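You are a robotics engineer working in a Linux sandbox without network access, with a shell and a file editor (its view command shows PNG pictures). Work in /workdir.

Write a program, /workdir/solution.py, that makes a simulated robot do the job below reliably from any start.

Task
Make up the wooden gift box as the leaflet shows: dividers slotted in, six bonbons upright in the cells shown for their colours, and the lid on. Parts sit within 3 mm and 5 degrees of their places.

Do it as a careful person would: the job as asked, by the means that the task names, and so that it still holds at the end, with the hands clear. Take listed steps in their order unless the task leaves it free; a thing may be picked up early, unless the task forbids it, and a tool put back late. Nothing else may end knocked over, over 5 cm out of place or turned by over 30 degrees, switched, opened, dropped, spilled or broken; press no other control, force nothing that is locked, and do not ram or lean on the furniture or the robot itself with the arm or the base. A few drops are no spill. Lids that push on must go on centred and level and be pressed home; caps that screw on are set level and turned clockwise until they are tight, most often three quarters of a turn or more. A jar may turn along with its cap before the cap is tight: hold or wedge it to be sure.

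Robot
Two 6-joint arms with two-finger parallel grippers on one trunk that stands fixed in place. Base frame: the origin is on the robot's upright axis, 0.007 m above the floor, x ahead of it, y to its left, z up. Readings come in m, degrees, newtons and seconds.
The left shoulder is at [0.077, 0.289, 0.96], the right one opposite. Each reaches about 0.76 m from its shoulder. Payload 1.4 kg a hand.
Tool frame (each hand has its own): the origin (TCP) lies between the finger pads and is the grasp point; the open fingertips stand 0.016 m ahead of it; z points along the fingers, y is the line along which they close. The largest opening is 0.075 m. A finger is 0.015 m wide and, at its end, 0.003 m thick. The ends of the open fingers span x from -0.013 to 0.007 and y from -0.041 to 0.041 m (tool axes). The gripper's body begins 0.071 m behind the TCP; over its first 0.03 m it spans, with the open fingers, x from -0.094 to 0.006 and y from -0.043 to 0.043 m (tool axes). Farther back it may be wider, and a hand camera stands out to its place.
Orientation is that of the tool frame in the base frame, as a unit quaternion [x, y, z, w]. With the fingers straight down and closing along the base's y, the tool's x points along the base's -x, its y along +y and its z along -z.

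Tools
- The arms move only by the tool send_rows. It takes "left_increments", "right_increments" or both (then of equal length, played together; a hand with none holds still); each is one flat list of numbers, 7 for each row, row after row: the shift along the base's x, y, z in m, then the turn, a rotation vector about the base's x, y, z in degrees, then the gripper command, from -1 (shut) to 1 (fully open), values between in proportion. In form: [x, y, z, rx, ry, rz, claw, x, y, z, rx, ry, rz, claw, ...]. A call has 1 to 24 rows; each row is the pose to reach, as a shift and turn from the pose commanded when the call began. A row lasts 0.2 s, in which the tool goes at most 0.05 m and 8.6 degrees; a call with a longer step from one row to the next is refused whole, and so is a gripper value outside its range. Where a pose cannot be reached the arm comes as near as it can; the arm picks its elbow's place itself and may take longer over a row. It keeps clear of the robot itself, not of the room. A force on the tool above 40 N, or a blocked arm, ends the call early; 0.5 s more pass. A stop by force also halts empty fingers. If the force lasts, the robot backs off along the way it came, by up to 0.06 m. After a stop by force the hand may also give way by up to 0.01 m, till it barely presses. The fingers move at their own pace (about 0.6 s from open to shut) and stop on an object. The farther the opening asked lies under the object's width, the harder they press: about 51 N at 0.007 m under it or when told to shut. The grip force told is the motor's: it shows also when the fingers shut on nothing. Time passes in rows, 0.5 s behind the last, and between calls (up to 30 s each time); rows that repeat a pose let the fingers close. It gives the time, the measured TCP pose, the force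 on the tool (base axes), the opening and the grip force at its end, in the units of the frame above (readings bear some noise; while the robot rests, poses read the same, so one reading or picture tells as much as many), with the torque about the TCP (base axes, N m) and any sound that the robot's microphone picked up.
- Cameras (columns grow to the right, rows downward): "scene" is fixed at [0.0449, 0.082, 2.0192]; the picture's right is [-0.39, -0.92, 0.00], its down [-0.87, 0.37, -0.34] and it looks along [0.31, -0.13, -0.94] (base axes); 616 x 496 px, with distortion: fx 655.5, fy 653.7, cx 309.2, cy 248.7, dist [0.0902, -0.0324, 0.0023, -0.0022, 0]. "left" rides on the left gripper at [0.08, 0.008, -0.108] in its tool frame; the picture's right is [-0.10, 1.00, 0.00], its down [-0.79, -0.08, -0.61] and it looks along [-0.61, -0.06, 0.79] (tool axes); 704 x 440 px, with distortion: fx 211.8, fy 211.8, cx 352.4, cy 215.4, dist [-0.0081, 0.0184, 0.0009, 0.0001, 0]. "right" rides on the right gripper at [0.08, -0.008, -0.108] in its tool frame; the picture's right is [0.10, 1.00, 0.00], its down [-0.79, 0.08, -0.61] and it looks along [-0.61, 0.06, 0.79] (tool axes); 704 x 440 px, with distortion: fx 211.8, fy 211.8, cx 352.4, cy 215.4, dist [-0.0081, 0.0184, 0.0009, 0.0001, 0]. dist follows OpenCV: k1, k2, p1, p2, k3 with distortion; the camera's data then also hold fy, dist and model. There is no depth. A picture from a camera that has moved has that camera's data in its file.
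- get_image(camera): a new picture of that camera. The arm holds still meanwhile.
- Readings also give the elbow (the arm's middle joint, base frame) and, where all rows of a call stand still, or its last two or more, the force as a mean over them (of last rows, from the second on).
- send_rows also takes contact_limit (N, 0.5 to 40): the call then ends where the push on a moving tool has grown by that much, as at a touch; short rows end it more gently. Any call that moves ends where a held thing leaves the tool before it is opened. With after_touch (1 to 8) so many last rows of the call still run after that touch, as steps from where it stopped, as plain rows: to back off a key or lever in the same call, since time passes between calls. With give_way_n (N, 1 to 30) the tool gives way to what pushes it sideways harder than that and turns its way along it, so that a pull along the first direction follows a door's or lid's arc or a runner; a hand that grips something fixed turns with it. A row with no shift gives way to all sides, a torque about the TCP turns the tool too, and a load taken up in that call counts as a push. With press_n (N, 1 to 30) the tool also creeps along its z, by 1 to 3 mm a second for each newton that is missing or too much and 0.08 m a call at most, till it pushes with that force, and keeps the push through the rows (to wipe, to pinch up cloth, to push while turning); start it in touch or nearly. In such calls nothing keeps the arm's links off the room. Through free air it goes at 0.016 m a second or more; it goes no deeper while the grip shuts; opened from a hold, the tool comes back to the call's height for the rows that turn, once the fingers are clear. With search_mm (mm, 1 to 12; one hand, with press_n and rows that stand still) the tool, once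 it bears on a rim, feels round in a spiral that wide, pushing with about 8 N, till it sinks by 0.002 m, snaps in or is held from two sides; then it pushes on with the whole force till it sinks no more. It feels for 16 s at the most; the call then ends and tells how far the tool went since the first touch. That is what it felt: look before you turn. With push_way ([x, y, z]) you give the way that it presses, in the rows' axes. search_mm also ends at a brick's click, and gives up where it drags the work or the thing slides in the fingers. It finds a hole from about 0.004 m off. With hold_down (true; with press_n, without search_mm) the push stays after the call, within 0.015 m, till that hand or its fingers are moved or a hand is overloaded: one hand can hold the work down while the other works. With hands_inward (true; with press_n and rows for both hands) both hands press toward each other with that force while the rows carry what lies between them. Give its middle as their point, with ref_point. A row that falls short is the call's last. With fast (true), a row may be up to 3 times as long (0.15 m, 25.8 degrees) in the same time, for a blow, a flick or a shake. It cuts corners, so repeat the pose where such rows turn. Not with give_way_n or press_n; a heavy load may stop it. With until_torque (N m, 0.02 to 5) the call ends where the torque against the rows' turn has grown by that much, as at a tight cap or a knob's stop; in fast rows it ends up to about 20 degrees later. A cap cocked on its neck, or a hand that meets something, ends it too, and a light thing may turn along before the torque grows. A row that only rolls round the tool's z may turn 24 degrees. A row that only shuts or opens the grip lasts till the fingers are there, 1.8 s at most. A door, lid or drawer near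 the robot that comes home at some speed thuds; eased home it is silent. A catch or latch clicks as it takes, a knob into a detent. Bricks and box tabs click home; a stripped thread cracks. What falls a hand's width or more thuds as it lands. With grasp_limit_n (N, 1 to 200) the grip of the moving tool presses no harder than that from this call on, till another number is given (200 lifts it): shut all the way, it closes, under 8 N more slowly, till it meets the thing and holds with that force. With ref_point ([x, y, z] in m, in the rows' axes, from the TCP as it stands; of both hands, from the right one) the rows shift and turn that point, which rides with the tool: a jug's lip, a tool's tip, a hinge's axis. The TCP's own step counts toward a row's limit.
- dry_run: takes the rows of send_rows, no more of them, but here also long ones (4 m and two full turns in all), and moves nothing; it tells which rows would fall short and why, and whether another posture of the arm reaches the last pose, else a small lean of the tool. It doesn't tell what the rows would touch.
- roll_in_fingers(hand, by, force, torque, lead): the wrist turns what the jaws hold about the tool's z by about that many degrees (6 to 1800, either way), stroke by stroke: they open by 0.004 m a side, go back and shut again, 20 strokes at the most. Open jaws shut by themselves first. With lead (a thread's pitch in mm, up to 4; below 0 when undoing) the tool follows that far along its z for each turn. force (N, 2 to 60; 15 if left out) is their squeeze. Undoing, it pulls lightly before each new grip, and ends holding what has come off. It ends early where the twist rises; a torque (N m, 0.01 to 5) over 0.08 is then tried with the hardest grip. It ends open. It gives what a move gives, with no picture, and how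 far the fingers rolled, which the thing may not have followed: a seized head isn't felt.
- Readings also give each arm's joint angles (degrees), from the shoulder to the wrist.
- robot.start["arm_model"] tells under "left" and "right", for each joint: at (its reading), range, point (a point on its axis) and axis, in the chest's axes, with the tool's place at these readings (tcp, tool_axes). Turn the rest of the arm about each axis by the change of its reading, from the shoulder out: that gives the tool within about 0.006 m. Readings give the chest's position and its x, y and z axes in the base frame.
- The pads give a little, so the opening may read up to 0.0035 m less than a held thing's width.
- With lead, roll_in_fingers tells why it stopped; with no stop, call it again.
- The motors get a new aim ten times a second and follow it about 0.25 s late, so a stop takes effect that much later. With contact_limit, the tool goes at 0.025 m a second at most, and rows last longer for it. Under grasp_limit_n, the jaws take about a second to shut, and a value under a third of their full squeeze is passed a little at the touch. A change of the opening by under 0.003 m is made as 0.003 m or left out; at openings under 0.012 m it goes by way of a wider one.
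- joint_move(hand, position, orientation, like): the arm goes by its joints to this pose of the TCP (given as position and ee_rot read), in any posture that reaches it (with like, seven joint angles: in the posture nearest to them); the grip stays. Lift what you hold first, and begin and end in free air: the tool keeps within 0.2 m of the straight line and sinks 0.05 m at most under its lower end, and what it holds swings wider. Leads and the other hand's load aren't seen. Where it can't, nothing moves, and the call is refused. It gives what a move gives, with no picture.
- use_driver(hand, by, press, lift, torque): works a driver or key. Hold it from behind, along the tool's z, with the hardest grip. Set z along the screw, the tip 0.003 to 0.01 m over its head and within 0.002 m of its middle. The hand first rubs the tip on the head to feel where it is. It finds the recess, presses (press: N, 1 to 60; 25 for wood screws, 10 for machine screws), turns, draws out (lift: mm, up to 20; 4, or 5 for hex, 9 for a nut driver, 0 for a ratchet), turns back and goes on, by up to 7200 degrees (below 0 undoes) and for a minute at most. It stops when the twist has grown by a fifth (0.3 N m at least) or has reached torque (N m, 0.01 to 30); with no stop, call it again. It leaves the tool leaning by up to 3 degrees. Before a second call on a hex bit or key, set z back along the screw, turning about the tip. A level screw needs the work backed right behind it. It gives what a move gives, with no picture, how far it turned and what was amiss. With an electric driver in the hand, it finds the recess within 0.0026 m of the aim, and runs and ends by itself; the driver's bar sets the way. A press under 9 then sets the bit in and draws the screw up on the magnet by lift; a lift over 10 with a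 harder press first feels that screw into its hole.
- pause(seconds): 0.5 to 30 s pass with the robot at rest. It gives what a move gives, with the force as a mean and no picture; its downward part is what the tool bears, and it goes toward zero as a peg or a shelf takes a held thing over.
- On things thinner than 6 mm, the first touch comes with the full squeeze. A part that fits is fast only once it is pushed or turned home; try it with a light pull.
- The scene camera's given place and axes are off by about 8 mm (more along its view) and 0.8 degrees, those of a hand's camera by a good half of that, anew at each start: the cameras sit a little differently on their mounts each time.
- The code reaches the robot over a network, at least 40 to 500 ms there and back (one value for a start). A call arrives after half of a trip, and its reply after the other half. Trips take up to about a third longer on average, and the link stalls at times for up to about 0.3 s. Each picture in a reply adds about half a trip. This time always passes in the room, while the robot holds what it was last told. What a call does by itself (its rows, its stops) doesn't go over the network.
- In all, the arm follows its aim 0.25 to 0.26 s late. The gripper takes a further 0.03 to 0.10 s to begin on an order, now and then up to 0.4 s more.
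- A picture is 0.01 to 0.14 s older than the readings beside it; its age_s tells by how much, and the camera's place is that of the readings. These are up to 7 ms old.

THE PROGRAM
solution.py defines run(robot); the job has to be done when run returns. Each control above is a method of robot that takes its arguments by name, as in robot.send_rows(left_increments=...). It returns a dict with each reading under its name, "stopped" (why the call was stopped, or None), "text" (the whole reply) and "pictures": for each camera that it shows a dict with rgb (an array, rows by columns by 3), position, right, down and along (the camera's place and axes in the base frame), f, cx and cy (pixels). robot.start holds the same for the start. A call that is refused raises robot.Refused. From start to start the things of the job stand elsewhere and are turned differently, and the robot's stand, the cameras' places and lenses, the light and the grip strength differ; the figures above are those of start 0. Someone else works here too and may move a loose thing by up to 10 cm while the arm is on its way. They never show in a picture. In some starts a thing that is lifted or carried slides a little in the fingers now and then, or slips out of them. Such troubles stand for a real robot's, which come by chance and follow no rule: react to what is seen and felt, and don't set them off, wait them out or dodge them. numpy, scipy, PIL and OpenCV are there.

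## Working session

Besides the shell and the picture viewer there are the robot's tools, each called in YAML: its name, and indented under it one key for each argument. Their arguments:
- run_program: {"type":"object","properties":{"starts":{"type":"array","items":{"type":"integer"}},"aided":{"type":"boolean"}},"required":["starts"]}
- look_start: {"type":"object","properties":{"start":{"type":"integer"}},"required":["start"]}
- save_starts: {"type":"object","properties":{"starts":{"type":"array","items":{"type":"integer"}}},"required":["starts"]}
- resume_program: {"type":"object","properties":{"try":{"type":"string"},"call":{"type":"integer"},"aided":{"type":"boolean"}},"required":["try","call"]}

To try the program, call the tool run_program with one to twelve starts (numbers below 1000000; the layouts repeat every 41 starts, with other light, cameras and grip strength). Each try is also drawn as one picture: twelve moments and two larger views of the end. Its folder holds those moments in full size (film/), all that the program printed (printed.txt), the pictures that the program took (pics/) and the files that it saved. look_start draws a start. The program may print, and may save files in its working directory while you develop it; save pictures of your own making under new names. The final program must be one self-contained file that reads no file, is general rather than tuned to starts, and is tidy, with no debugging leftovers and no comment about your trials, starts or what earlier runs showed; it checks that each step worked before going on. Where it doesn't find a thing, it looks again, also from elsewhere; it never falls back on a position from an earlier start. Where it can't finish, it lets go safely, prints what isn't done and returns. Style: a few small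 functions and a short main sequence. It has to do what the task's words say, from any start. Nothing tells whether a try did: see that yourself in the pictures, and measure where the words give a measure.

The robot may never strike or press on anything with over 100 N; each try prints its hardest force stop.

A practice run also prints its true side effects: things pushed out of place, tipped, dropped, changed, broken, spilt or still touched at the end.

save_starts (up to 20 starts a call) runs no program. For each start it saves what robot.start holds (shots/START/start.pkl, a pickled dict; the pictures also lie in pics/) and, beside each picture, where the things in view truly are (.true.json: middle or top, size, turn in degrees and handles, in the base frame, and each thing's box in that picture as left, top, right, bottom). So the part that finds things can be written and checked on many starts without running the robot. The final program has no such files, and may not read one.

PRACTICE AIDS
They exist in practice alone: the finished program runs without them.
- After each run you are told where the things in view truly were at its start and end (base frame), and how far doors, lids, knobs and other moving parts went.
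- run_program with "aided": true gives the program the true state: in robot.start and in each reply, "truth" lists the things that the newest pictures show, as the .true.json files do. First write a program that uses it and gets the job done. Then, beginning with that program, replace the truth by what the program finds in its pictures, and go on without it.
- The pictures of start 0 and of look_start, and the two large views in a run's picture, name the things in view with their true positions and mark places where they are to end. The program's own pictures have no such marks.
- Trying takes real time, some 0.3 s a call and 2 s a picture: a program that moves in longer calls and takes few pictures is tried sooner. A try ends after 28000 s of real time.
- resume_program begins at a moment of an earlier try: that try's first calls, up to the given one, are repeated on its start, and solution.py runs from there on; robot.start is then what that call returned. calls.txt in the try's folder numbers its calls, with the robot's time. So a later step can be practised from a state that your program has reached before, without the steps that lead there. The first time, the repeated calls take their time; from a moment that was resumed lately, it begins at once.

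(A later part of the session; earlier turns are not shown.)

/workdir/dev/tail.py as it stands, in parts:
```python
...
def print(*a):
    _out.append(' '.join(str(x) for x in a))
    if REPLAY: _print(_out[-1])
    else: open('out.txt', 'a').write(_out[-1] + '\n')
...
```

View /workdir/tmp/b.png

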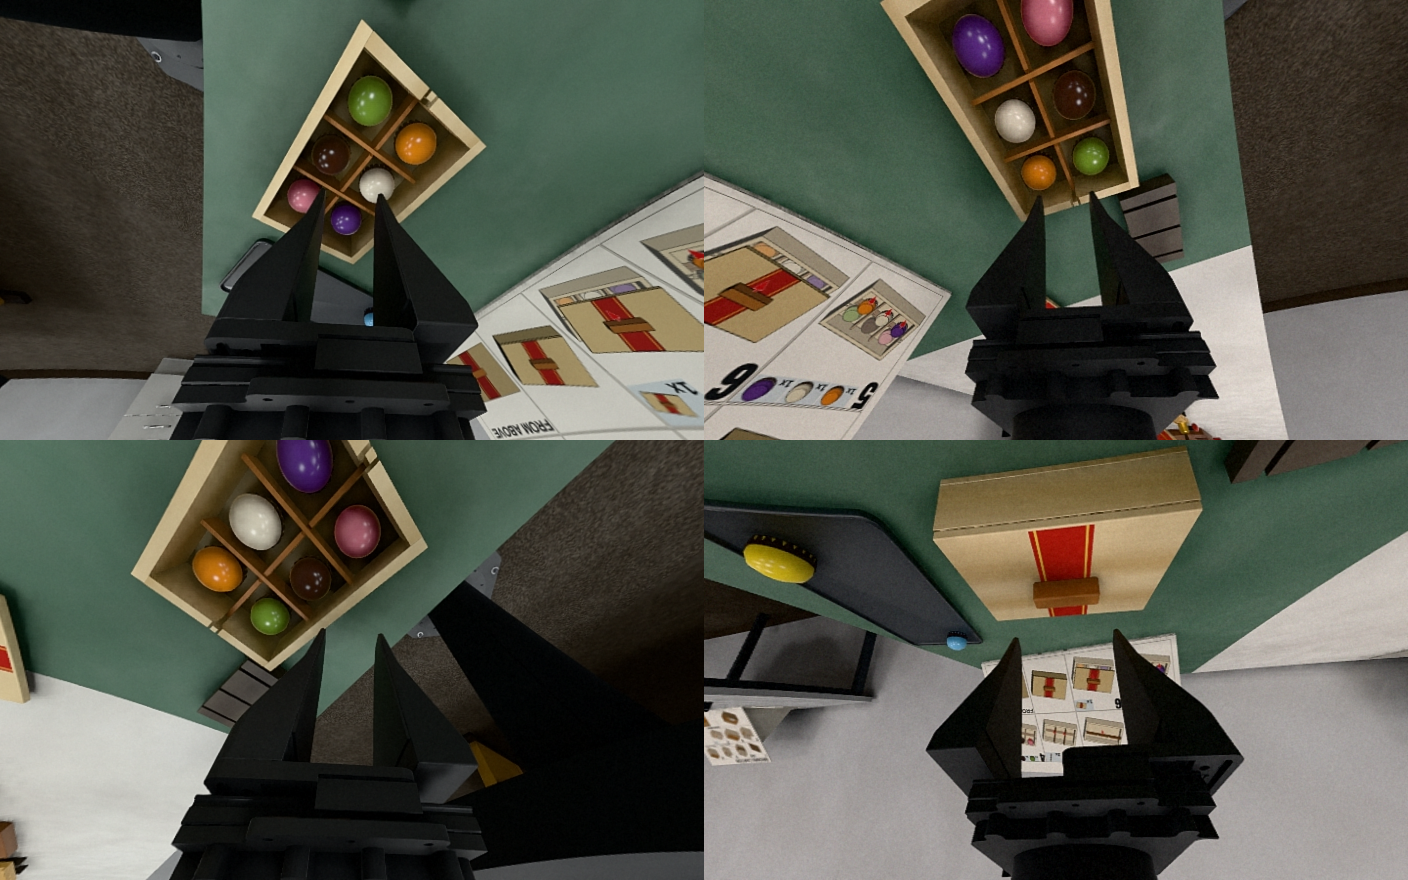

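run_program:
  starts: [379,380,381,382,383,384,385,386,387,388,389]

```text
start 379: the program ran to its end; ended at 948 s after 371 calls; force stops 0; side effects: none; picture: runs/095_start379/film.png
truly, at the start (base frame, m): wooden gift box middle [0.455, 0.096, 0.756], turned -180.0 degrees; long divider middle [0.475, 0.307, 0.757], turned 2.0 degrees; short divider middle [0.476, 0.267, 0.757], turned 2.0 degrees; short divider middle [0.478, 0.227, 0.757], turned 2.0 degrees; brown bonbon middle [0.382, -0.107, 0.752], turned 82.0 degrees; purple bonbon middle [0.439, -0.115, 0.752], turned 82.0 degrees; green bonbon middle [0.431, -0.173, 0.752], turned 82.0 degrees; orange bonbon middle [0.496, -0.123, 0.752], turned 82.0 degrees; pink bonbon middle [0.489, -0.181, 0.752], turned 82.0 degrees; white bonbon middle [0.546, -0.189, 0.752], turned 82.0 degrees; gift box lid middle [0.605, 0.228, 0.75], turned -97.0 degrees; slat rack middle [0.476, 0.267, 0.745], turned -88.0 degrees; yellow bonbon middle [0.374, -0.165, 0.752], turned 82.0 degrees; bonbon dish middle [0.464, -0.148, 0.74], turned -98.0 degrees; blue bonbon middle [0.554, -0.131, 0.752], turned 82.0 degrees
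truly, at the end (base frame, m): wooden gift box middle [0.41, 0.078, 0.756], turned -176.0 degrees; gift box lid middle [0.411, 0.079, 0.784], turned -176.0 degrees; slat rack middle [0.476, 0.267, 0.745], turned -88.0 degrees; yellow bonbon middle [0.374, -0.165, 0.752], turned 82.0 degrees; bonbon dish middle [0.464, -0.148, 0.74], turned -98.0 degrees; blue bonbon middle [0.554, -0.131, 0.752], turned 82.0 degrees
Trying again: the hand does not come into line with the brown bonbon
Trying again: the box is not where it was
Done. Seen off their places by: long divider 0.0, short divider 0.9, short divider 0.3, green bonbon 2.0, brown bonbon 0.6, pink bonbon 1.4, orange bonbon 1.0, white bonbon 1.4, purple bonbon 0.3, lid 0.1

start 380: the program ran to its end; ended at 947 s after 366 calls; force stops 0; side effects: none; picture: runs/095_start380/film.png
truly, at the start (base frame, m): wooden gift box middle [0.669, -0.022, 0.758], turned 8.0 degrees; long divider middle [0.547, 0.15, 0.759], turned -28.0 degrees; short divider middle [0.528, 0.115, 0.759], turned -28.0 degrees; short divider middle [0.51, 0.079, 0.759], turned -28.0 degrees; brown bonbon middle [0.403, -0.236, 0.755], turned 96.0 degrees; purple bonbon middle [0.461, -0.23, 0.755], turned 96.0 degrees; green bonbon middle [0.467, -0.288, 0.755], turned 96.0 degrees; orange bonbon middle [0.519, -0.224, 0.755], turned 96.0 degrees; pink bonbon middle [0.525, -0.281, 0.755], turned 96.0 degrees; white bonbon middle [0.583, -0.275, 0.755], turned 96.0 degrees; gift box lid middle [0.493, -0.068, 0.752], turned -102.0 degrees; yellow bonbon middle [0.41, -0.294, 0.755], turned 96.0 degrees; bonbon dish middle [0.493, -0.256, 0.742], turned -84.0 degrees; slat rack middle [0.528, 0.115,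 0.747], turned -118.0 degrees
truly, at the end (base frame, m): wooden gift box middle [0.425, -0.009, 0.758], turned 92.0 degrees; long divider middle [0.425, -0.009, 0.752], turned -88.0 degrees; short divider middle [0.426, -0.031, 0.752], turned 2.0 degrees; short divider middle [0.424, 0.013, 0.752], turned 2.0 degrees; brown bonbon middle [0.403, -0.009, 0.756], turned 96.0 degrees; purple bonbon middle [0.449, -0.053, 0.756], turned -177.0 degrees; green bonbon middle [0.4, 0.035, 0.756], turned -177.0 degrees; orange bonbon middle [0.446, 0.036, 0.756], turned -177.0 degrees; pink bonbon middle [0.403, -0.054, 0.756], turned -177.0 degrees; white bonbon middle [0.447, -0.008, 0.756], turned 93.0 degrees; gift box lid middle [0.425, -0.008, 0.786], turned -88.0 degrees; yellow bonbon middle [0.41, -0.294, 0.755], turned 96.0 degrees; bonbon dish middle [0.493, -0.256, 0.742], turned -84.0 degrees; blue bonbon middle [0.576, -0.217, 0.755], turned 96.0 degrees; slat rack middle [0.527, 0.113, 0.747], turned -118.0 degrees
Done. Seen off their places by: long divider 0.3, short divider 0.0, short divider 0.6, green bonbon 0.9, brown bonbon 0.7, pink bonbon 1.0, orange bonbon 0.3, white bonbon 0.9, purple bonbon 0.4, lid 1.0

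start 381: the program ran to its end; ended at 901 s after 401 calls; force stops 0; side effects: none; picture: runs/095_start381/film.png
truly, at the start (base frame, m): wooden gift box middle [0.452, 0.02, 0.757], turned -96.0 degrees; long divider middle [0.315, 0.223, 0.758], turned -14.0 degrees; short divider middle [0.306, 0.184, 0.758], turned -14.0 degrees; short divider middle [0.296, 0.145, 0.758], turned -14.0 degrees; brown bonbon middle [0.359, -0.117, 0.754], turned 70.0 degrees; purple bonbon middle [0.414, -0.136, 0.754], turned 70.0 degrees; green bonbon middle [0.394, -0.191, 0.754], turned 70.0 degrees; orange bonbon middle [0.468, -0.155, 0.754], turned 70.0 degrees; pink bonbon middle [0.449, -0.21, 0.754], turned 70.0 degrees; white bonbon middle [0.504, -0.229, 0.754], turned 70.0 degrees; gift box lid middle [0.555, 0.221, 0.752], turned 91.0 degrees; slat rack middle [0.306, 0.184, 0.746], turned -104.0 degrees; yellow bonbon middle [0.34, -0.171, 0.754], turned 70.0 degrees; bonbon dish middle [0.431, -0.173, 0.741], turned -110.0 degrees; blue bonbon middle [0.523, -0.175, 0.754], turned 70.0 degrees
truly, at the end (base frame, m): wooden gift box middle [0.446, 0.031, 0.757], turned -95.0 degrees; gift box lid middle [0.447, 0.031, 0.785], turned 85.0 degrees; slat rack middle [0.305, 0.183, 0.746], turned -103.0 degrees; yellow bonbon middle [0.34, -0.171, 0.754], turned 70.0 degrees; bonbon dish middle [0.431, -0.173, 0.741], turned -110.0 degrees; blue bonbon middle [0.523, -0.175, 0.754], turned 70.0 degrees; price rail middle [0.647, 0.551, 0.763], turned -4.0 degrees; cross brace middle [0.651, 0.597, 0.769], turned -4.0 degrees; header sign middle [0.654, 0.643, 0.782], turned -4.0 degrees
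Trying again: the long divider has slid in the fingers
Done. Seen off their places by: long divider 0.0, short divider 0.3, short divider 0.0, green bonbon 1.2, brown bonbon 1.1, pink bonbon 0.5, orange bonbon 0.3, white bonbon 1.2, purple bonbon 0.7, lid 0.5

start 382: the program ran to its end; ended at 796 s after 364 calls; force stops 0; side effects: none; picture: runs/095_start382/film.png
truly, at the start (base frame, m): wooden gift box middle [0.578, -0.117, 0.753], turned -161.0 degrees; long divider middle [0.501, 0.171, 0.754], turned -1.0 degrees; short divider middle [0.5, 0.131, 0.754], turned -1.0 degrees; short divider middle [0.499, 0.091, 0.754], turned -1.0 degrees; brown bonbon middle [0.389, -0.265, 0.75], turned 91.0 degrees; purple bonbon middle [0.447, -0.264, 0.75], turned 91.0 degrees; green bonbon middle [0.448, -0.322, 0.75], turned 91.0 degrees; orange bonbon middle [0.505, -0.263, 0.75], turned 91.0 degrees; pink bonbon middle [0.506, -0.321, 0.75], turned 91.0 degrees; white bonbon middle [0.564, -0.32, 0.75], turned 91.0 degrees; gift box lid middle [0.638, 0.058, 0.747], turned -100.0 degrees; yellow bonbon middle [0.39, -0.323, 0.75], turned 91.0 degrees; bonbon dish middle [0.477, -0.292, 0.737], turned -89.0 degrees; slat rack middle [0.5, 0.131, 0.742], turned -91.0 degrees
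truly, at the end (base frame, m): wooden gift box middle [0.458, -0.034, 0.753], turned -120.0 degrees; gift box lid middle [0.459, -0.034, 0.781], turned -120.0 degrees; yellow bonbon middle [0.39, -0.323, 0.75], turned 91.0 degrees; bonbon dish middle [0.477, -0.292, 0.737], turned -89.0 degrees; blue bonbon middle [0.563, -0.262, 0.75], turned 91.0 degrees; slat rack middle [0.5, 0.13, 0.742], turned -91.0 degrees
Trying again: the right hand was stopped: stopped in row 8 (right hand): the held thing left the tool; the commanded pose is now the measured one
Done. Seen off their places by: long divider 0.0, short divider 0.6, short divider 0.3, green bonbon 1.7, brown bonbon 1.5, pink bonbon 1.5, orange bonbon 0.6, white bonbon 0.4, purple bonbon 0.5, lid 0.7

start 383: the program ran to its end; ended at 997 s after 449 calls; force stops 0; side effects: none; picture: runs/095_start383/film.png
truly, at the start (base frame, m): wooden gift box middle [0.461, 0.019, 0.77], turned -89.0 degrees; long divider middle [0.357, 0.256, 0.771], turned -34.0 degrees; short divider middle [0.335, 0.222, 0.771], turned -34.0 degrees; short divider middle [0.312, 0.189, 0.771], turned -34.0 degrees; brown bonbon middle [0.292, -0.132, 0.766], turned 81.0 degrees; purple bonbon middle [0.349, -0.141, 0.766], turned 81.0 degrees; green bonbon middle [0.34, -0.198, 0.766], turned 81.0 degrees; orange bonbon middle [0.406, -0.15, 0.766], turned 81.0 degrees; pink bonbon middle [0.397, -0.207, 0.766], turned 81.0 degrees; white bonbon middle [0.454, -0.217, 0.766], turned 81.0 degrees; gift box lid middle [0.525, 0.312, 0.764], turned 70.0 degrees; yellow bonbon middle [0.282, -0.189, 0.766], turned 81.0 degrees; slat rack middle [0.335, 0.222, 0.759], turned -124.0 degrees; bonbon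 dish middle [0.373, -0.174, 0.754], turned -99.0 degrees; blue bonbon middle [0.463, -0.159, 0.766], turned 81.0 degrees
truly, at the end (base frame, m): wooden gift box middle [0.446, 0.031, 0.77], turned -87.0 degrees; gift box lid middle [0.446, 0.031, 0.798], turned -87.0 degrees; slat rack middle [0.334, 0.221, 0.759], turned -124.0 degrees; yellow bonbon middle [0.282, -0.189, 0.766], turned 81.0 degrees; bonbon dish middle [0.373, -0.174, 0.754], turned -99.0 degrees; blue bonbon middle [0.463, -0.159, 0.766], turned 81.0 degrees; price rail middle [0.654, 0.559, 0.776], turned -4.0 degrees; cross brace middle [0.658, 0.605, 0.782], turned -4.0 degrees
Trying again: the pink bonbon is not where it was
Done. Seen off their places by: long divider 0.3, short divider 0.3, short divider 0.0, green bonbon 1.6, brown bonbon 2.2, pink bonbon 0.4, orange bonbon 1.0, white bonbon 0.5, purple bonbon 1.5, lid 0.3

start 384: the program ran to its end; ended at 884 s after 383 calls; force stops 0; side effects: none; picture: runs/095_start384/film.png
truly, at the start (base frame, m): wooden gift box middle [0.451, 0.044, 0.769], turned 47.0 degrees; long divider middle [0.292, 0.233, 0.77], turned 32.0 degrees; short divider middle [0.314, 0.199, 0.77], turned 32.0 degrees; short divider middle [0.335, 0.165, 0.77], turned 32.0 degrees; brown bonbon middle [0.317, -0.152, 0.766], turned 98.0 degrees; purple bonbon middle [0.375, -0.145, 0.766], turned 98.0 degrees; green bonbon middle [0.382, -0.202, 0.766], turned 98.0 degrees; orange bonbon middle [0.432, -0.137, 0.766], turned 98.0 degrees; pink bonbon middle [0.44, -0.195, 0.766], turned 98.0 degrees; white bonbon middle [0.497, -0.187, 0.766], turned 98.0 degrees; gift box lid middle [0.508, 0.297, 0.764], turned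 -78.0 degrees; yellow bonbon middle [0.325, -0.21, 0.766], turned 98.0 degrees; bonbon dish middle [0.407, -0.17, 0.753], turned -82.0 degrees; blue bonbon middle [0.49, -0.129, 0.766], turned 98.0 degrees; slat rack middle [0.314, 0.199, 0.758], turned -58.0 degrees
truly, at the end (base frame, m): wooden gift box middle [0.437, 0.046, 0.769], turned 46.0 degrees; gift box lid middle [0.437, 0.045, 0.797], turned 46.0 degrees; yellow bonbon middle [0.325, -0.21, 0.766], turned 98.0 degrees; slat rack middle [0.313, 0.2, 0.758], turned -58.0 degrees; bonbon dish middle [0.407, -0.17, 0.753], turned -82.0 degrees; price rail middle [0.582, 0.626, 0.775], turned 6.0 degrees; blue bonbon middle [0.49, -0.129, 0.766], turned 98.0 degrees; cross brace middle [0.577, 0.671, 0.781], turned 6.0 degrees; header sign middle [0.572, 0.717, 0.794], turned 6.0 degrees; board rack middle [0.572, 0.717, 0.761], turned -84.0 degrees
Done. Seen off their places by: long divider 0.0, short divider 0.3, short divider 0.6, green bonbon 1.6, brown bonbon 0.6, pink bonbon 2.0, orange bonbon 0.6, white bonbon 1.3, purple bonbon 0.8, lid 0.6

start 385: the program ran to its end; ended at 874 s after 382 calls; force stops 0; side effects: none; picture: runs/095_start385/film.png
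truly, at the start (base frame, m): wooden gift box middle [0.322, 0.149, 0.767], turned -138.0 degrees; long divider middle [0.228, 0.348, 0.768], turned 16.0 degrees; short divider middle [0.239, 0.31, 0.768], turned 16.0 degrees; short divider middle [0.25, 0.271, 0.768], turned 16.0 degrees; brown bonbon middle [0.311, -0.007, 0.764], turned 98.0 degrees; purple bonbon middle [0.368, 0.0, 0.764], turned 98.0 degrees; green bonbon middle [0.376, -0.057, 0.764], turned 98.0 degrees; orange bonbon middle [0.426, 0.008, 0.764], turned 98.0 degrees; pink bonbon middle [0.433, -0.05, 0.764], turned 98.0 degrees; white bonbon middle [0.491, -0.042, 0.764], turned 98.0 degrees; gift box lid middle [0.485, 0.334, 0.762], turned -104.0 degrees; slat rack middle [0.239, 0.31, 0.756], turned -74.0 degrees; blue bonbon middle [0.483, 0.016, 0.764], turned 98.0 degrees; yellow bonbon middle [0.318, -0.065, 0.764], turned 98.0 degrees; bonbon dish middle [0.401, -0.025, 0.751], turned -82.0 degrees; gift box leaflet middle [0.704, 0.177, 0.88], turned -86.0 degrees
truly, at the end (base frame, m): wooden gift box middle [0.31, 0.147, 0.767], turned -138.0 degrees; gift box lid middle [0.31, 0.146, 0.795], turned -138.0 degrees; slat rack middle [0.239, 0.309, 0.756], turned -74.0 degrees; yellow bonbon middle [0.318, -0.065, 0.764], turned 98.0 degrees; price rail middle [0.52, 0.728, 0.773], turned 5.0 degrees; cross brace middle [0.516, 0.774, 0.779], turned 5.0 degrees
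Done. Seen off their places by: long divider 0.0, short divider 1.8, short divider 0.3, green bonbon 0.9, brown bonbon 1.0, pink bonbon 0.9, orange bonbon 0.6, white bonbon 0.6, purple bonbon 1.0, lid 0.2

start 386: the program ran to its end; ended at 935 s after 391 calls; force stops 0; side effects: none; picture: runs/095_start386/film.png
truly, at the start (base frame, m): wooden gift box middle [0.434, 0.017, 0.765], turned 86.0 degrees; long divider middle [0.403, 0.206, 0.766], turned -17.0 degrees; short divider middle [0.391, 0.168, 0.766], turned -17.0 degrees; short divider middle [0.379, 0.13, 0.766], turned -17.0 degrees; brown bonbon middle [0.45, -0.184, 0.762], turned 90.0 degrees; purple bonbon middle [0.508, -0.184, 0.762], turned 90.0 degrees; green bonbon middle [0.508, -0.242, 0.762], turned 90.0 degrees; orange bonbon middle [0.566, -0.184, 0.762], turned 90.0 degrees; pink bonbon middle [0.566, -0.242, 0.762], turned 90.0 degrees; white bonbon middle [0.624, -0.242, 0.762], turned 90.0 degrees; gift box lid middle [0.6, 0.214, 0.76], turned 174.0 degrees; yellow bonbon middle [0.45, -0.242, 0.762], turned 90.0 degrees; slat rack middle [0.391, 0.168, 0.754], turned -107.0 degrees; bonbon dish middle [0.537, -0.213, 0.749], turned -90.0 degrees
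truly, at the end (base frame, m): wooden gift box middle [0.424, 0.028, 0.765], turned 87.0 degrees; gift box lid middle [0.424, 0.029, 0.793], turned 86.0 degrees; yellow bonbon middle [0.45, -0.242, 0.762], turned 90.0 degrees; slat rack middle [0.391, 0.167, 0.754], turned -107.0 degrees; bonbon dish middle [0.537, -0.213, 0.749], turned -90.0 degrees; blue bonbon middle [0.624, -0.184, 0.762], turned 90.0 degrees
Done. Seen off their places by: long divider 0.0, short divider 0.3, short divider 0.3, green bonbon 1.9, brown bonbon 0.4, pink bonbon 0.4, orange bonbon 1.8, white bonbon 0.6, purple bonbon 1.2, lid 0.6

start 387: the program ran to its end; ended at 930 s after 393 calls; force stops 0; side effects: none; picture: runs/095_start387/film.png
truly, at the start (base frame, m): wooden gift box middle [0.614, 0.002, 0.752], turned 139.0 degrees; long divider middle [0.415, 0.164, 0.753], turned -22.0 degrees; short divider middle [0.4, 0.127, 0.753], turned -22.0 degrees; short divider middle [0.385, 0.09, 0.753], turned -22.0 degrees; brown bonbon middle [0.44, -0.157, 0.749], turned 92.0 degrees; purple bonbon middle [0.498, -0.155, 0.749], turned 92.0 degrees; green bonbon middle [0.499, -0.213, 0.749], turned 92.0 degrees; orange bonbon middle [0.556, -0.153, 0.749], turned 92.0 degrees; pink bonbon middle [0.557, -0.211, 0.749], turned 92.0 degrees; white bonbon middle [0.615, -0.209, 0.749], turned 92.0 degrees; gift box lid middle [0.564, 0.214, 0.747], turned 71.0 degrees; yellow bonbon middle [0.441, -0.215, 0.749], turned 92.0 degrees; slat rack middle [0.4, 0.127, 0.741], turned -112.0 degrees; bonbon dish middle [0.527, -0.183, 0.736], turned -88.0 degrees; blue bonbon middle [0.614, -0.151, 0.749], turned 92.0 degrees
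truly, at the end (base frame, m): wooden gift box middle [0.434, -0.011, 0.752], turned -163.0 degrees; gift box lid middle [0.435, -0.011, 0.78], turned 17.0 degrees; yellow bonbon middle [0.441, -0.215, 0.749], turned 92.0 degrees; slat rack middle [0.401, 0.128, 0.741], turned -112.0 degrees; bonbon dish middle [0.527, -0.183, 0.736], turned -88.0 degrees; price rail middle [0.638, 0.6, 0.758], turned 6.0 degrees; blue bonbon middle [0.614, -0.151, 0.749], turned 92.0 degrees
Done. Seen off their places by: long divider 0.3, short divider 0.6, short divider 0.0, green bonbon 0.7, brown bonbon 0.4, pink bonbon 0.8, orange bonbon 1.5, white bonbon 0.7, purple bonbon 1.0, lid 0.7

start 388: the program ran to its end; ended at 1070 s after 447 calls; force stops 0; side effects: none; picture: runs/095_start388/film.png
truly, at the start (base frame, m): wooden gift box middle [0.491, 0.078, 0.763], turned 168.0 degrees; long divider middle [0.432, 0.345, 0.764], turned 16.0 degrees; short divider middle [0.443, 0.307, 0.764], turned 16.0 degrees; short divider middle [0.454, 0.268, 0.764], turned 16.0 degrees; brown bonbon middle [0.43, -0.052, 0.76], turned 89.0 degrees; purple bonbon middle [0.488, -0.053, 0.76], turned 89.0 degrees; green bonbon middle [0.487, -0.111, 0.76], turned 89.0 degrees; orange bonbon middle [0.546, -0.054, 0.76], turned 89.0 degrees; pink bonbon middle [0.545, -0.112, 0.76], turned 89.0 degrees; white bonbon middle [0.603, -0.114, 0.76], turned 89.0 degrees; gift box lid middle [0.603, 0.3, 0.757], turned -128.0 degrees; slat rack middle [0.443, 0.307, 0.752], turned -74.0 degrees; yellow bonbon middle [0.429, -0.11, 0.76], turned 89.0 degrees; bonbon dish middle [0.517, -0.083, 0.747], turned -91.0 degrees
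truly, at the end (base frame, m): wooden gift box middle [0.355, 0.092, 0.763], turned 90.0 degrees; gift box lid middle [0.356, 0.092, 0.791], turned 90.0 degrees; slat rack middle [0.443, 0.309, 0.752], turned -75.0 degrees; yellow bonbon middle [0.426, -0.11, 0.76], turned 88.0 degrees
Trying again: the brown bonbon is not where it was
Done. Seen off their places by: long divider 0.0, short divider 0.6, short divider 0.3, green bonbon 0.2, brown bonbon 1.6, pink bonbon 0.7, orange bonbon 0.6, white bonbon 0.5, purple bonbon 0.3, lid 0.3

start 389: the program ran to its end; ended at 998 s after 350 calls; force stops 0; side effects: none; picture: runs/095_start389/film.png
truly, at the start (base frame, m): wooden gift box middle [0.475, 0.004, 0.75], turned 104.0 degrees; long divider middle [0.372, 0.235, 0.751], turned -3.0 degrees; short divider middle [0.37, 0.195, 0.751], turned -3.0 degrees; short divider middle [0.368, 0.155, 0.751], turned -3.0 degrees; brown bonbon middle [0.289, -0.163, 0.747], turned 98.0 degrees; purple bonbon middle [0.347, -0.155, 0.747], turned 98.0 degrees; green bonbon middle [0.355, -0.212, 0.747], turned 98.0 degrees; orange bonbon middle [0.404, -0.147, 0.747], turned 98.0 degrees; pink bonbon middle [0.412, -0.204, 0.747], turned 98.0 degrees; white bonbon middle [0.47, -0.196, 0.747], turned 98.0 degrees; gift box lid middle [0.512, 0.187, 0.745], turned -100.0 degrees; yellow bonbon middle [0.297, -0.22, 0.747], turned 98.0 degrees; bonbon dish middle [0.379, -0.18, 0.734], turned -82.0 degrees; blue bonbon middle [0.461, -0.139, 0.747], turned 98.0 degrees; slat rack middle [0.37, 0.195, 0.739], turned -93.0 degrees
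truly, at the end (base frame, m): wooden gift box middle [0.463, 0.014, 0.75], turned 105.0 degrees; gift box lid middle [0.463, 0.014, 0.778], turned -75.0 degrees; yellow bonbon middle [0.297, -0.22, 0.747], turned 98.0 degrees; slat rack middle [0.369, 0.194, 0.739], turned -93.0 degrees; bonbon dish middle [0.379, -0.18, 0.734], turned -82.0 degrees; blue bonbon middle [0.461, -0.139, 0.747], turned 98.0 degrees; price rail middle [0.656, 0.547, 0.756], turned -4.0 degrees; cross brace middle [0.659, 0.593, 0.762], turned -4.0 degrees
Done. Seen off their places by: long divider 0.0, short divider 0.3, short divider 0.0, green bonbon 2.0, brown bonbon 1.3, pink bonbon 0.5, orange bonbon 0.9, white bonbon 0.3, purple bonbon 1.1, lid 0.6
```

```bash
cd /workdir; ls runs/095_start380/film runs/095_start380/pics | grep -v json | tail -5; ls runs/095_start380/film; python3 - <<'EOF'
import cv2,numpy as np,glob,os
F=sorted(glob.glob('/workdir/runs/095_start380/pics/*.png'),key=lambda f:int(os.path.basename(f).split('_')[0]))
im=cv2.imread('/workdir/runs/095_start380/film.png');print(im.shape,F[-3:])
h=im.shape[0];a=im[int(h*.58):];a=cv2.resize(a,(1408,int(a.shape[0]*1408/a.shape[1])))
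cv2.imwrite('/workdir/tmp/b.png',np.vstack([np.hstack([cv2.imread(f) for f in F[-2:]]),a]))
EOF
```

```text
396_right.png
400_right.png
403_right.png
406_right.png
414_right.png
00_0s.png
01_28s.png
02_90s.png
03_116s.png
04_167s.png
05_213s.png
06_302s.png
07_380s.png
08_527s.png
09_655s.png
10_862s.png
11_947s.png
(1000, 1280, 3) ['/workdir/runs/095_start380/pics/403_right.png', '/workdir/runs/095_start380/pics/406_right.png', '/workdir/runs/095_start380/pics/414_right.png']
```

View /workdir/tmp/b.png

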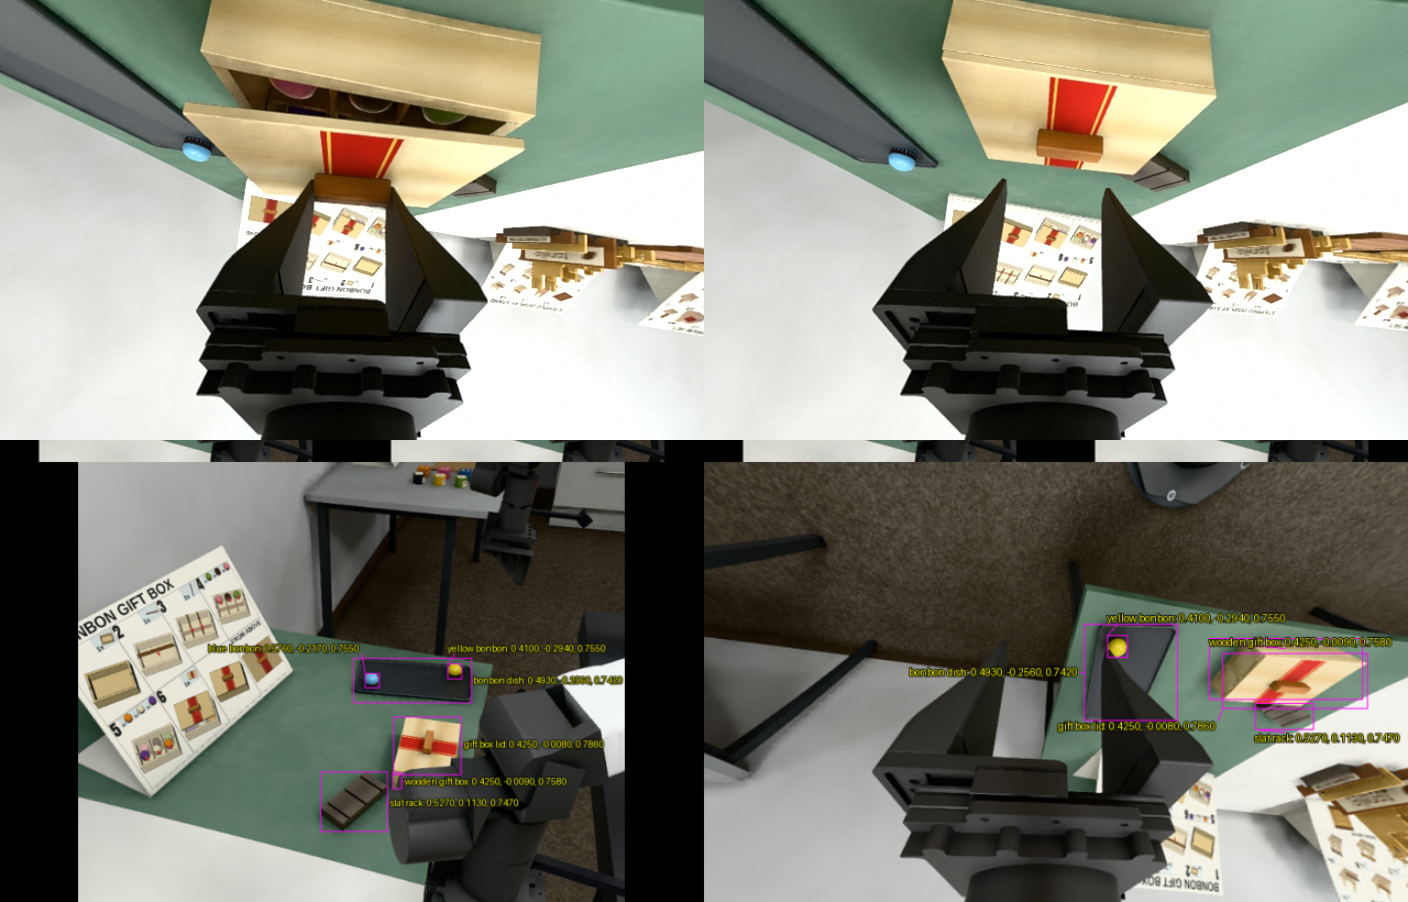

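run_program:
  starts: [390,391,392,393,394,395,396,397,398,399]

```text
start 390: the program ran to its end; ended at 1007 s after 425 calls; force stops 0; side effects: none; picture: runs/096_start390/film.png
truly, at the start (base frame, m): wooden gift box middle [0.373, 0.094, 0.76], turned 37.0 degrees; long divider middle [0.317, 0.327, 0.761], turned 3.0 degrees; short divider middle [0.319, 0.287, 0.761], turned 3.0 degrees; short divider middle [0.322, 0.247, 0.761], turned 3.0 degrees; brown bonbon middle [0.235, -0.054, 0.756], turned 90.0 degrees; purple bonbon middle [0.293, -0.055, 0.756], turned 90.0 degrees; green bonbon middle [0.292, -0.113, 0.756], turned 90.0 degrees; orange bonbon middle [0.351, -0.055, 0.756], turned 90.0 degrees; pink bonbon middle [0.35, -0.113, 0.756], turned 90.0 degrees; white bonbon middle [0.408, -0.113, 0.756], turned 90.0 degrees; gift box lid middle [0.5, 0.276, 0.754], turned -90.0 degrees; slat rack middle [0.319, 0.287, 0.749], turned -87.0 degrees; blue bonbon middle [0.409, -0.055, 0.756], turned 90.0 degrees; bonbon dish middle [0.322, -0.084, 0.744], turned -90.0 degrees; yellow bonbon middle [0.234, -0.112, 0.756], turned 90.0 degrees; gift box leaflet middle [0.696, 0.055, 0.873], turned -83.0 degrees
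truly, at the end (base frame, m): wooden gift box middle [0.361, 0.097, 0.76], turned 35.0 degrees; gift box lid middle [0.362, 0.097, 0.788], turned 35.0 degrees; slat rack middle [0.319, 0.288, 0.749], turned -87.0 degrees; yellow bonbon middle [0.234, -0.112, 0.756], turned 90.0 degrees; bonbon dish middle [0.322, -0.084, 0.744], turned -90.0 degrees; blue bonbon middle [0.409, -0.055, 0.756], turned 90.0 degrees
Trying again: the short divider has slid in the fingers
Done. Seen off their places by: long divider 0.3, short divider 0.6, short divider 1.5, green bonbon 0.4, brown bonbon 0.5, pink bonbon 1.2, orange bonbon 1.4, white bonbon 2.1, purple bonbon 1.3, lid 0.4

start 391: the program ran to its end; ended at 1061 s after 437 calls; force stops 0; side effects: none; picture: runs/096_start391/film.png
truly, at the start (base frame, m): wooden gift box middle [0.462, -0.053, 0.768], turned 89.0 degrees; long divider middle [0.427, 0.164, 0.769], turned 0.0 degrees; short divider middle [0.428, 0.124, 0.769], turned 0.0 degrees; short divider middle [0.428, 0.084, 0.769], turned 0.0 degrees; brown bonbon middle [0.409, -0.187, 0.765], turned 86.0 degrees; purple bonbon middle [0.466, -0.191, 0.765], turned 86.0 degrees; green bonbon middle [0.463, -0.249, 0.765], turned 86.0 degrees; orange bonbon middle [0.524, -0.195, 0.765], turned 86.0 degrees; pink bonbon middle [0.521, -0.253, 0.765], turned 86.0 degrees; white bonbon middle [0.578, -0.256, 0.765], turned 86.0 degrees; gift box lid middle [0.647, 0.104, 0.763], turned -109.0 degrees; yellow bonbon middle [0.405, -0.245, 0.765], turned 86.0 degrees; bonbon dish middle [0.493, -0.222, 0.752], turned -94.0 degrees; blue bonbon middle [0.582, -0.199, 0.765], turned 86.0 degrees; slat rack middle [0.428, 0.124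, 0.757], turned -90.0 degrees
truly, at the end (base frame, m): wooden gift box middle [0.444, -0.044, 0.768], turned 89.0 degrees; gift box lid middle [0.445, -0.044, 0.796], turned -91.0 degrees; yellow bonbon middle [0.405, -0.245, 0.765], turned 86.0 degrees; bonbon dish middle [0.493, -0.222, 0.752], turned -94.0 degrees; slat rack middle [0.428, 0.126, 0.757], turned -90.0 degrees; blue bonbon middle [0.582, -0.199, 0.765], turned 86.0 degrees
Done. Seen off their places by: long divider 0.0, short divider 1.2, short divider 0.6, green bonbon 0.8, brown bonbon 1.2, pink bonbon 1.9, orange bonbon 1.1, white bonbon 1.9, purple bonbon 0.6, lid 0.5

start 392: the program ran to its end; ended at 737 s after 339 calls; force stops 0; side effects: none; picture: runs/096_start392/film.png
truly, at the start (base frame, m): wooden gift box middle [0.307, 0.037, 0.751], turned 96.0 degrees; long divider middle [0.309, 0.276, 0.752], turned 4.0 degrees; short divider middle [0.312, 0.236, 0.752], turned 4.0 degrees; short divider middle [0.314, 0.197, 0.752], turned 4.0 degrees; brown bonbon middle [0.363, -0.125, 0.748], turned 97.0 degrees; purple bonbon middle [0.42, -0.118, 0.748], turned 97.0 degrees; green bonbon middle [0.427, -0.175, 0.748], turned 97.0 degrees; orange bonbon middle [0.478, -0.111, 0.748], turned 97.0 degrees; pink bonbon middle [0.485, -0.168, 0.748], turned 97.0 degrees; white bonbon middle [0.542, -0.161, 0.748], turned 97.0 degrees; gift box lid middle [0.495, 0.096, 0.746], turned -97.0 degrees; yellow bonbon middle [0.37, -0.182, 0.748], turned 97.0 degrees; slat rack middle [0.312, 0.236, 0.74], turned -86.0 degrees; bonbon dish middle [0.452, -0.143, 0.735], turned -83.0 degrees; blue bonbon middle [0.535, -0.104, 0.748], turned 97.0 degrees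; gift box leaflet middle [0.746, 0.128, 0.864], turned -101.0 degrees
truly, at the end (base frame, m): wooden gift box middle [0.298, 0.047, 0.751], turned 97.0 degrees; gift box lid middle [0.298, 0.046, 0.779], turned -83.0 degrees; slat rack middle [0.311, 0.235, 0.74], turned -84.0 degrees; yellow bonbon middle [0.37, -0.182, 0.748], turned 97.0 degrees; bonbon dish middle [0.452, -0.143, 0.735], turned -83.0 degrees; price rail middle [0.58, 0.628, 0.757], turned 3.0 degrees; cross brace middle [0.577, 0.674, 0.763], turned 3.0 degrees; blue bonbon middle [0.535, -0.104, 0.748], turned 97.0 degrees; header sign middle [0.575, 0.72, 0.776], turned 3.0 degrees
Done. Seen off their places by: long divider 0.0, short divider 0.0, short divider 0.3, green bonbon 0.8, brown bonbon 2.0, pink bonbon 1.6, orange bonbon 0.9, white bonbon 0.7, purple bonbon 1.8, lid 0.3

start 393: the program ran to its end; ended at 842 s after 375 calls; force stops 0; side effects: none; picture: runs/096_start393/film.png
truly, at the start (base frame, m): wooden gift box middle [0.501, 0.01, 0.756], turned 69.0 degrees; long divider middle [0.471, 0.229, 0.757], turned -15.0 degrees; short divider middle [0.46, 0.19, 0.757], turned -15.0 degrees; short divider middle [0.45, 0.152, 0.757], turned -15.0 degrees; brown bonbon middle [0.413, -0.168, 0.753], turned 94.0 degrees; purple bonbon middle [0.471, -0.164, 0.753], turned 94.0 degrees; green bonbon middle [0.475, -0.221, 0.753], turned 94.0 degrees; orange bonbon middle [0.529, -0.16, 0.753], turned 94.0 degrees; pink bonbon middle [0.533, -0.217, 0.753], turned 94.0 degrees; white bonbon middle [0.59, -0.213, 0.753], turned 94.0 degrees; gift box lid middle [0.649, 0.111, 0.751], turned 83.0 degrees; yellow bonbon middle [0.417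, -0.225, 0.753], turned 94.0 degrees; bonbon dish middle [0.502, -0.191, 0.74], turned -86.0 degrees; blue bonbon middle [0.587, -0.156, 0.753], turned 94.0 degrees; slat rack middle [0.46, 0.19, 0.745], turned -105.0 degrees
truly, at the end (base frame, m): wooden gift box middle [0.454, 0.012, 0.756], turned 75.0 degrees; gift box lid middle [0.454, 0.012, 0.784], turned 75.0 degrees; yellow bonbon middle [0.417, -0.225, 0.753], turned 94.0 degrees; slat rack middle [0.46, 0.19, 0.745], turned -105.0 degrees; bonbon dish middle [0.502, -0.191, 0.74], turned -86.0 degrees; blue bonbon middle [0.587, -0.156, 0.753], turned 94.0 degrees
Done. Seen off their places by: long divider 0.0, short divider 0.3, short divider 0.9, green bonbon 0.6, brown bonbon 1.0, pink bonbon 0.1, orange bonbon 1.5, white bonbon 1.5, purple bonbon 0.6, lid 0.5

start 394: the program ran to its end; ended at 1037 s after 398 calls; force stops 0; side effects: none; picture: runs/096_start394/film.png
truly, at the start (base frame, m): wooden gift box middle [0.558, 0.009, 0.755], turned -7.0 degrees; long divider middle [0.34, 0.176, 0.756], turned -19.0 degrees; short divider middle [0.327, 0.138, 0.756], turned -19.0 degrees; short divider middle [0.314, 0.1, 0.756], turned -19.0 degrees; brown bonbon middle [0.418, -0.139, 0.751], turned 84.0 degrees; purple bonbon middle [0.476, -0.145, 0.751], turned 84.0 degrees; green bonbon middle [0.47, -0.202, 0.751], turned 84.0 degrees; orange bonbon middle [0.534, -0.15, 0.751], turned 84.0 degrees; pink bonbon middle [0.528, -0.208, 0.751], turned 84.0 degrees; white bonbon middle [0.586, -0.214, 0.751], turned 84.0 degrees; gift box lid middle [0.567, 0.193, 0.749], turned -91.0 degrees; slat rack middle [0.327, 0.138, 0.744], turned -109.0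 degrees; yellow bonbon middle [0.412, -0.197, 0.751], turned 84.0 degrees; bonbon dish middle [0.502, -0.176, 0.739], turned -96.0 degrees
truly, at the end (base frame, m): wooden gift box middle [0.434, 0.025, 0.755], turned 29.0 degrees; gift box lid middle [0.434, 0.024, 0.783], turned 29.0 degrees; yellow bonbon middle [0.412, -0.197, 0.751], turned 84.0 degrees; slat rack middle [0.328, 0.139, 0.744], turned -109.0 degrees; bonbon dish middle [0.502, -0.176, 0.739], turned -96.0 degrees; price rail middle [0.657, 0.571, 0.761], turned 1.0 degrees; blue bonbon middle [0.591, -0.156, 0.751], turned 84.0 degrees; cross brace middle [0.656, 0.617, 0.767], turned 1.0 degrees
Trying again: the white bonbon is not where it was
Done. Seen off their places by: long divider 0.3, short divider 0.3, short divider 0.6, green bonbon 0.4, brown bonbon 1.3, pink bonbon 0.9, orange bonbon 2.1, white bonbon 0.9, purple bonbon 1.1, lid 1.1

start 395: the program ran to its end; ended at 882 s after 363 calls; force stops 0; side effects: none; picture: runs/096_start395/film.png
truly, at the start (base frame, m): wooden gift box middle [0.377, 0.028, 0.753], turned -89.0 degrees; long divider middle [0.308, 0.261, 0.754], turned 24.0 degrees; short divider middle [0.324, 0.224, 0.754], turned 24.0 degrees; short divider middle [0.34, 0.188, 0.754], turned 24.0 degrees; brown bonbon middle [0.394, -0.116, 0.75], turned 97.0 degrees; purple bonbon middle [0.452, -0.11, 0.75], turned 97.0 degrees; green bonbon middle [0.458, -0.167, 0.75], turned 97.0 degrees; orange bonbon middle [0.509, -0.103, 0.75], turned 97.0 degrees; pink bonbon middle [0.516, -0.161, 0.75], turned 97.0 degrees; white bonbon middle [0.574, -0.154, 0.75], turned 97.0 degrees; gift box lid middle [0.511, 0.15,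 0.748], turned -66.0 degrees; slat rack middle [0.324, 0.224, 0.742], turned -66.0 degrees; yellow bonbon middle [0.401, -0.174, 0.75], turned 97.0 degrees; bonbon dish middle [0.484, -0.135, 0.737], turned -83.0 degrees; blue bonbon middle [0.567, -0.096, 0.75], turned 97.0 degrees
truly, at the end (base frame, m): wooden gift box middle [0.364, 0.039, 0.753], turned -90.0 degrees; gift box lid middle [0.364, 0.039, 0.781], turned -90.0 degrees; slat rack middle [0.324, 0.225, 0.742], turned -67.0 degrees; yellow bonbon middle [0.401, -0.174, 0.75], turned 97.0 degrees; bonbon dish middle [0.484, -0.135, 0.737], turned -83.0 degrees; price rail middle [0.585, 0.65, 0.759], turned 7.0 degrees; cross brace middle [0.579, 0.696, 0.765], turned 7.0 degrees
Trying again: the purple bonbon is not where it was
Done. Seen off their places by: long divider 0.0, short divider 0.3, short divider 0.0, green bonbon 0.7, brown bonbon 0.8, pink bonbon 0.7, orange bonbon 0.6, white bonbon 1.3, purple bonbon 1.2, lid 0.4

start 396: the program ran to its end; ended at 709 s after 328 calls; force stops 0; side effects: none; picture: runs/096_start396/film.png
truly, at the start (base frame, m): wooden gift box middle [0.415, -0.099, 0.766], turned -2.0 degrees; long divider middle [0.405, 0.142, 0.767], turned -25.0 degrees; short divider middle [0.388, 0.106, 0.767], turned -25.0 degrees; short divider middle [0.371, 0.07, 0.767], turned -25.0 degrees; brown bonbon middle [0.339, -0.264, 0.762], turned 84.0 degrees; purple bonbon middle [0.397, -0.271, 0.762], turned 84.0 degrees; green bonbon middle [0.391, -0.329, 0.762], turned 84.0 degrees; orange bonbon middle [0.455, -0.277, 0.762], turned 84.0 degrees; pink bonbon middle [0.448, -0.335, 0.762], turned 84.0 degrees; white bonbon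 middle [0.506, -0.341, 0.762], turned 84.0 degrees; gift box lid middle [0.599, -0.091, 0.76], turned 62.0 degrees; yellow bonbon middle [0.333, -0.322, 0.762], turned 84.0 degrees; bonbon dish middle [0.423, -0.303, 0.75], turned -96.0 degrees; blue bonbon middle [0.512, -0.284, 0.762], turned 84.0 degrees; slat rack middle [0.388, 0.106, 0.755], turned -115.0 degrees
truly, at the end (base frame, m): wooden gift box middle [0.406, -0.096, 0.766], turned -7.0 degrees; long divider middle [0.406, -0.096, 0.76], turned -7.0 degrees; short divider middle [0.384, -0.093, 0.76], turned -96.0 degrees; brown bonbon middle [0.408, -0.072, 0.763], turned 163.0 degrees; orange bonbon middle [0.448, -0.124, 0.763], turned 75.0 degrees; pink bonbon middle [0.364, -0.068, 0.763], turned 73.0 degrees; white bonbon middle [0.404, -0.119, 0.763], turned 161.0 degrees; gift box lid middle [0.407, -0.095, 0.794], turned -7.0 degrees; yellow bonbon middle [0.333, -0.322, 0.762], turned 84.0 degrees; bonbon dish middle [0.423, -0.303, 0.75], turned -96.0 degrees; blue bonbon middle [0.512, -0.284, 0.762], turned 84.0 degrees; slat rack middle [0.387, 0.105, 0.755], turned -116.0 degrees
Done. Seen off their places by: long divider 0.0, short divider 0.6, short divider 0.0, green bonbon 0.9, brown bonbon 1.6, pink bonbon 0.4, orange bonbon 0.4, white bonbon 0.7, purple bonbon 0.7, lid 0.2

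start 397: the program ran to its end; ended at 1243 s after 499 calls; force stops 0; side effects: none; picture: runs/096_start397/film.png
truly, at the start (base frame, m): wooden gift box middle [0.432, 0.064, 0.751], turned 104.0 degrees; long divider middle [0.527, 0.332, 0.752], turned 28.0 degrees; short divider middle [0.546, 0.297, 0.752], turned 28.0 degrees; short divider middle [0.565, 0.261, 0.752], turned 28.0 degrees; brown bonbon middle [0.438, -0.137, 0.747], turned 105.0 degrees; purple bonbon middle [0.494, -0.121, 0.747], turned 105.0 degrees; green bonbon middle [0.509, -0.178, 0.747], turned 105.0 degrees; orange bonbon middle [0.55, -0.106, 0.747], turned 105.0 degrees; pink bonbon middle [0.565, -0.162, 0.747], turned 105.0 degrees; white bonbon middle [0.621, -0.147, 0.747], turned 105.0 degrees; gift box lid middle [0.59, 0.078, 0.745], turned 88.0 degrees; slat rack middle [0.546, 0.297, 0.74], turned -62.0 degrees; yellow bonbon middle [0.453, -0.193, 0.747], turned 105.0 degrees
truly, at the end (base frame, m): wooden gift box middle [0.419, 0.07, 0.751], turned 102.0 degrees; gift box lid middle [0.419, 0.069, 0.779], turned 102.0 degrees; slat rack middle [0.546, 0.297, 0.74], turned -63.0 degrees; yellow bonbon middle [0.453, -0.193, 0.747], turned 105.0 degrees; bonbon dish middle [0.529, -0.142, 0.735], turned -75.0 degrees
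Done. Seen off their places by: long divider 0.3, short divider 0.3, short divider 0.3, green bonbon 1.0, brown bonbon 0.7, pink bonbon 0.1, orange bonbon 1.8, white bonbon 0.9, purple bonbon 2.4, lid 0.2

start 398: the program ran to its end; ended at 1182 s after 482 calls; force stops 0; side effects: none; picture: runs/096_start398/film.png
truly, at the start (base frame, m): wooden gift box middle [0.46, 0.114, 0.75], turned 129.0 degrees; long divider middle [0.488, 0.344, 0.751], turned 16.0 degrees; short divider middle [0.499, 0.305, 0.751], turned 16.0 degrees; short divider middle [0.51, 0.267, 0.751], turned 16.0 degrees; brown bonbon middle [0.454, -0.083, 0.747], turned 92.0 degrees; purple bonbon middle [0.512, -0.081, 0.747], turned 92.0 degrees; green bonbon middle [0.514, -0.139, 0.747], turned 92.0 degrees; orange bonbon middle [0.57, -0.079, 0.747], turned 92.0 degrees; pink bonbon middle [0.571, -0.137, 0.747], turned 92.0 degrees; white bonbon middle [0.629, -0.135, 0.747], turned 92.0 degrees; gift box lid middle [0.639, 0.259, 0.745], turned -93.0 degrees; slat rack middle [0.499, 0.305, 0.739], turned -74.0 degrees; yellow bonbon middle [0.456, -0.141, 0.747], turned 92.0 degrees
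truly, at the end (base frame, m): wooden gift box middle [0.408, 0.077, 0.75], turned 78.0 degrees; gift box lid middle [0.409, 0.077, 0.778], turned -102.0 degrees; slat rack middle [0.499, 0.305, 0.739], turned -74.0 degrees; yellow bonbon middle [0.456, -0.141, 0.747], turned 92.0 degrees; bonbon dish middle [0.542, -0.109, 0.734], turned -88.0 degrees
Done. Seen off their places by: long divider 0.3, short divider 0.9, short divider 0.6, green bonbon 0.7, brown bonbon 1.6, pink bonbon 2.1, orange bonbon 2.1, white bonbon 1.5, purple bonbon 1.4, lid 0.3

start 399: the program ran to its end; ended at 826 s after 340 calls; force stops 0; side effects: none; picture: runs/096_start399/film.png
truly, at the start (base frame, m): wooden gift box middle [0.393, 0.025, 0.765], turned 18.0 degrees; long divider middle [0.289, 0.291, 0.766], turned -6.0 degrees; short divider middle [0.285, 0.252, 0.766], turned -6.0 degrees; short divider middle [0.281, 0.212, 0.766], turned -6.0 degrees; brown bonbon middle [0.273, -0.135, 0.761], turned 91.0 degrees; purple bonbon middle [0.331, -0.133, 0.761], turned 91.0 degrees; green bonbon middle [0.332, -0.191, 0.761], turned 91.0 degrees; orange bonbon middle [0.389, -0.132, 0.761], turned 91.0 degrees; pink bonbon middle [0.39, -0.19, 0.761], turned 91.0 degrees; white bonbon middle [0.448, -0.189, 0.761], turned 91.0 degrees; gift box lid middle [0.46, 0.282, 0.759], turned -121.0 degrees; slat rack middle [0.285, 0.252, 0.754], turned -96.0 degrees; yellow bonbon middle [0.274, -0.193, 0.761], turned 91.0 degrees; bonbon dish middle [0.361, -0.162, 0.749], turned -89.0 degrees; blue bonbon middle [0.447, -0.131, 0.761], turned 91.0 degrees
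truly, at the end (base frame, m): wooden gift box middle [0.379, 0.033, 0.765], turned 17.0 degrees; gift box lid middle [0.378, 0.032, 0.793], turned -163.0 degrees; slat rack middle [0.286, 0.253, 0.754], turned -96.0 degrees; yellow bonbon middle [0.274, -0.193, 0.761], turned 91.0 degrees; bonbon dish middle [0.361, -0.162, 0.749], turned -89.0 degrees; price rail middle [0.569, 0.623, 0.771], turned 2.0 degrees; blue bonbon middle [0.447, -0.131, 0.761], turned 91.0 degrees; cross brace middle [0.568, 0.669, 0.777], turned 2.0 degrees; header sign middle [0.566, 0.715, 0.79], turned 2.0 degrees; board rack middle [0.566, 0.715, 0.757], turned -88.0 degrees
Done. Seen off their places by: long divider 0.0, short divider 0.6, short divider 0.3, green bonbon 0.6, brown bonbon 1.9, pink bonbon 0.8, orange bonbon 1.9, white bonbon 0.9, purple bonbon 0.7, lid 0.5
```

```bash
cd /workdir; cmp solution.py tmp/sol_094.py && cat src/*.py | cmp - solution.py && echo same; ls runs | tail -3
```

```text
same
096_start397
096_start398
096_start399
```

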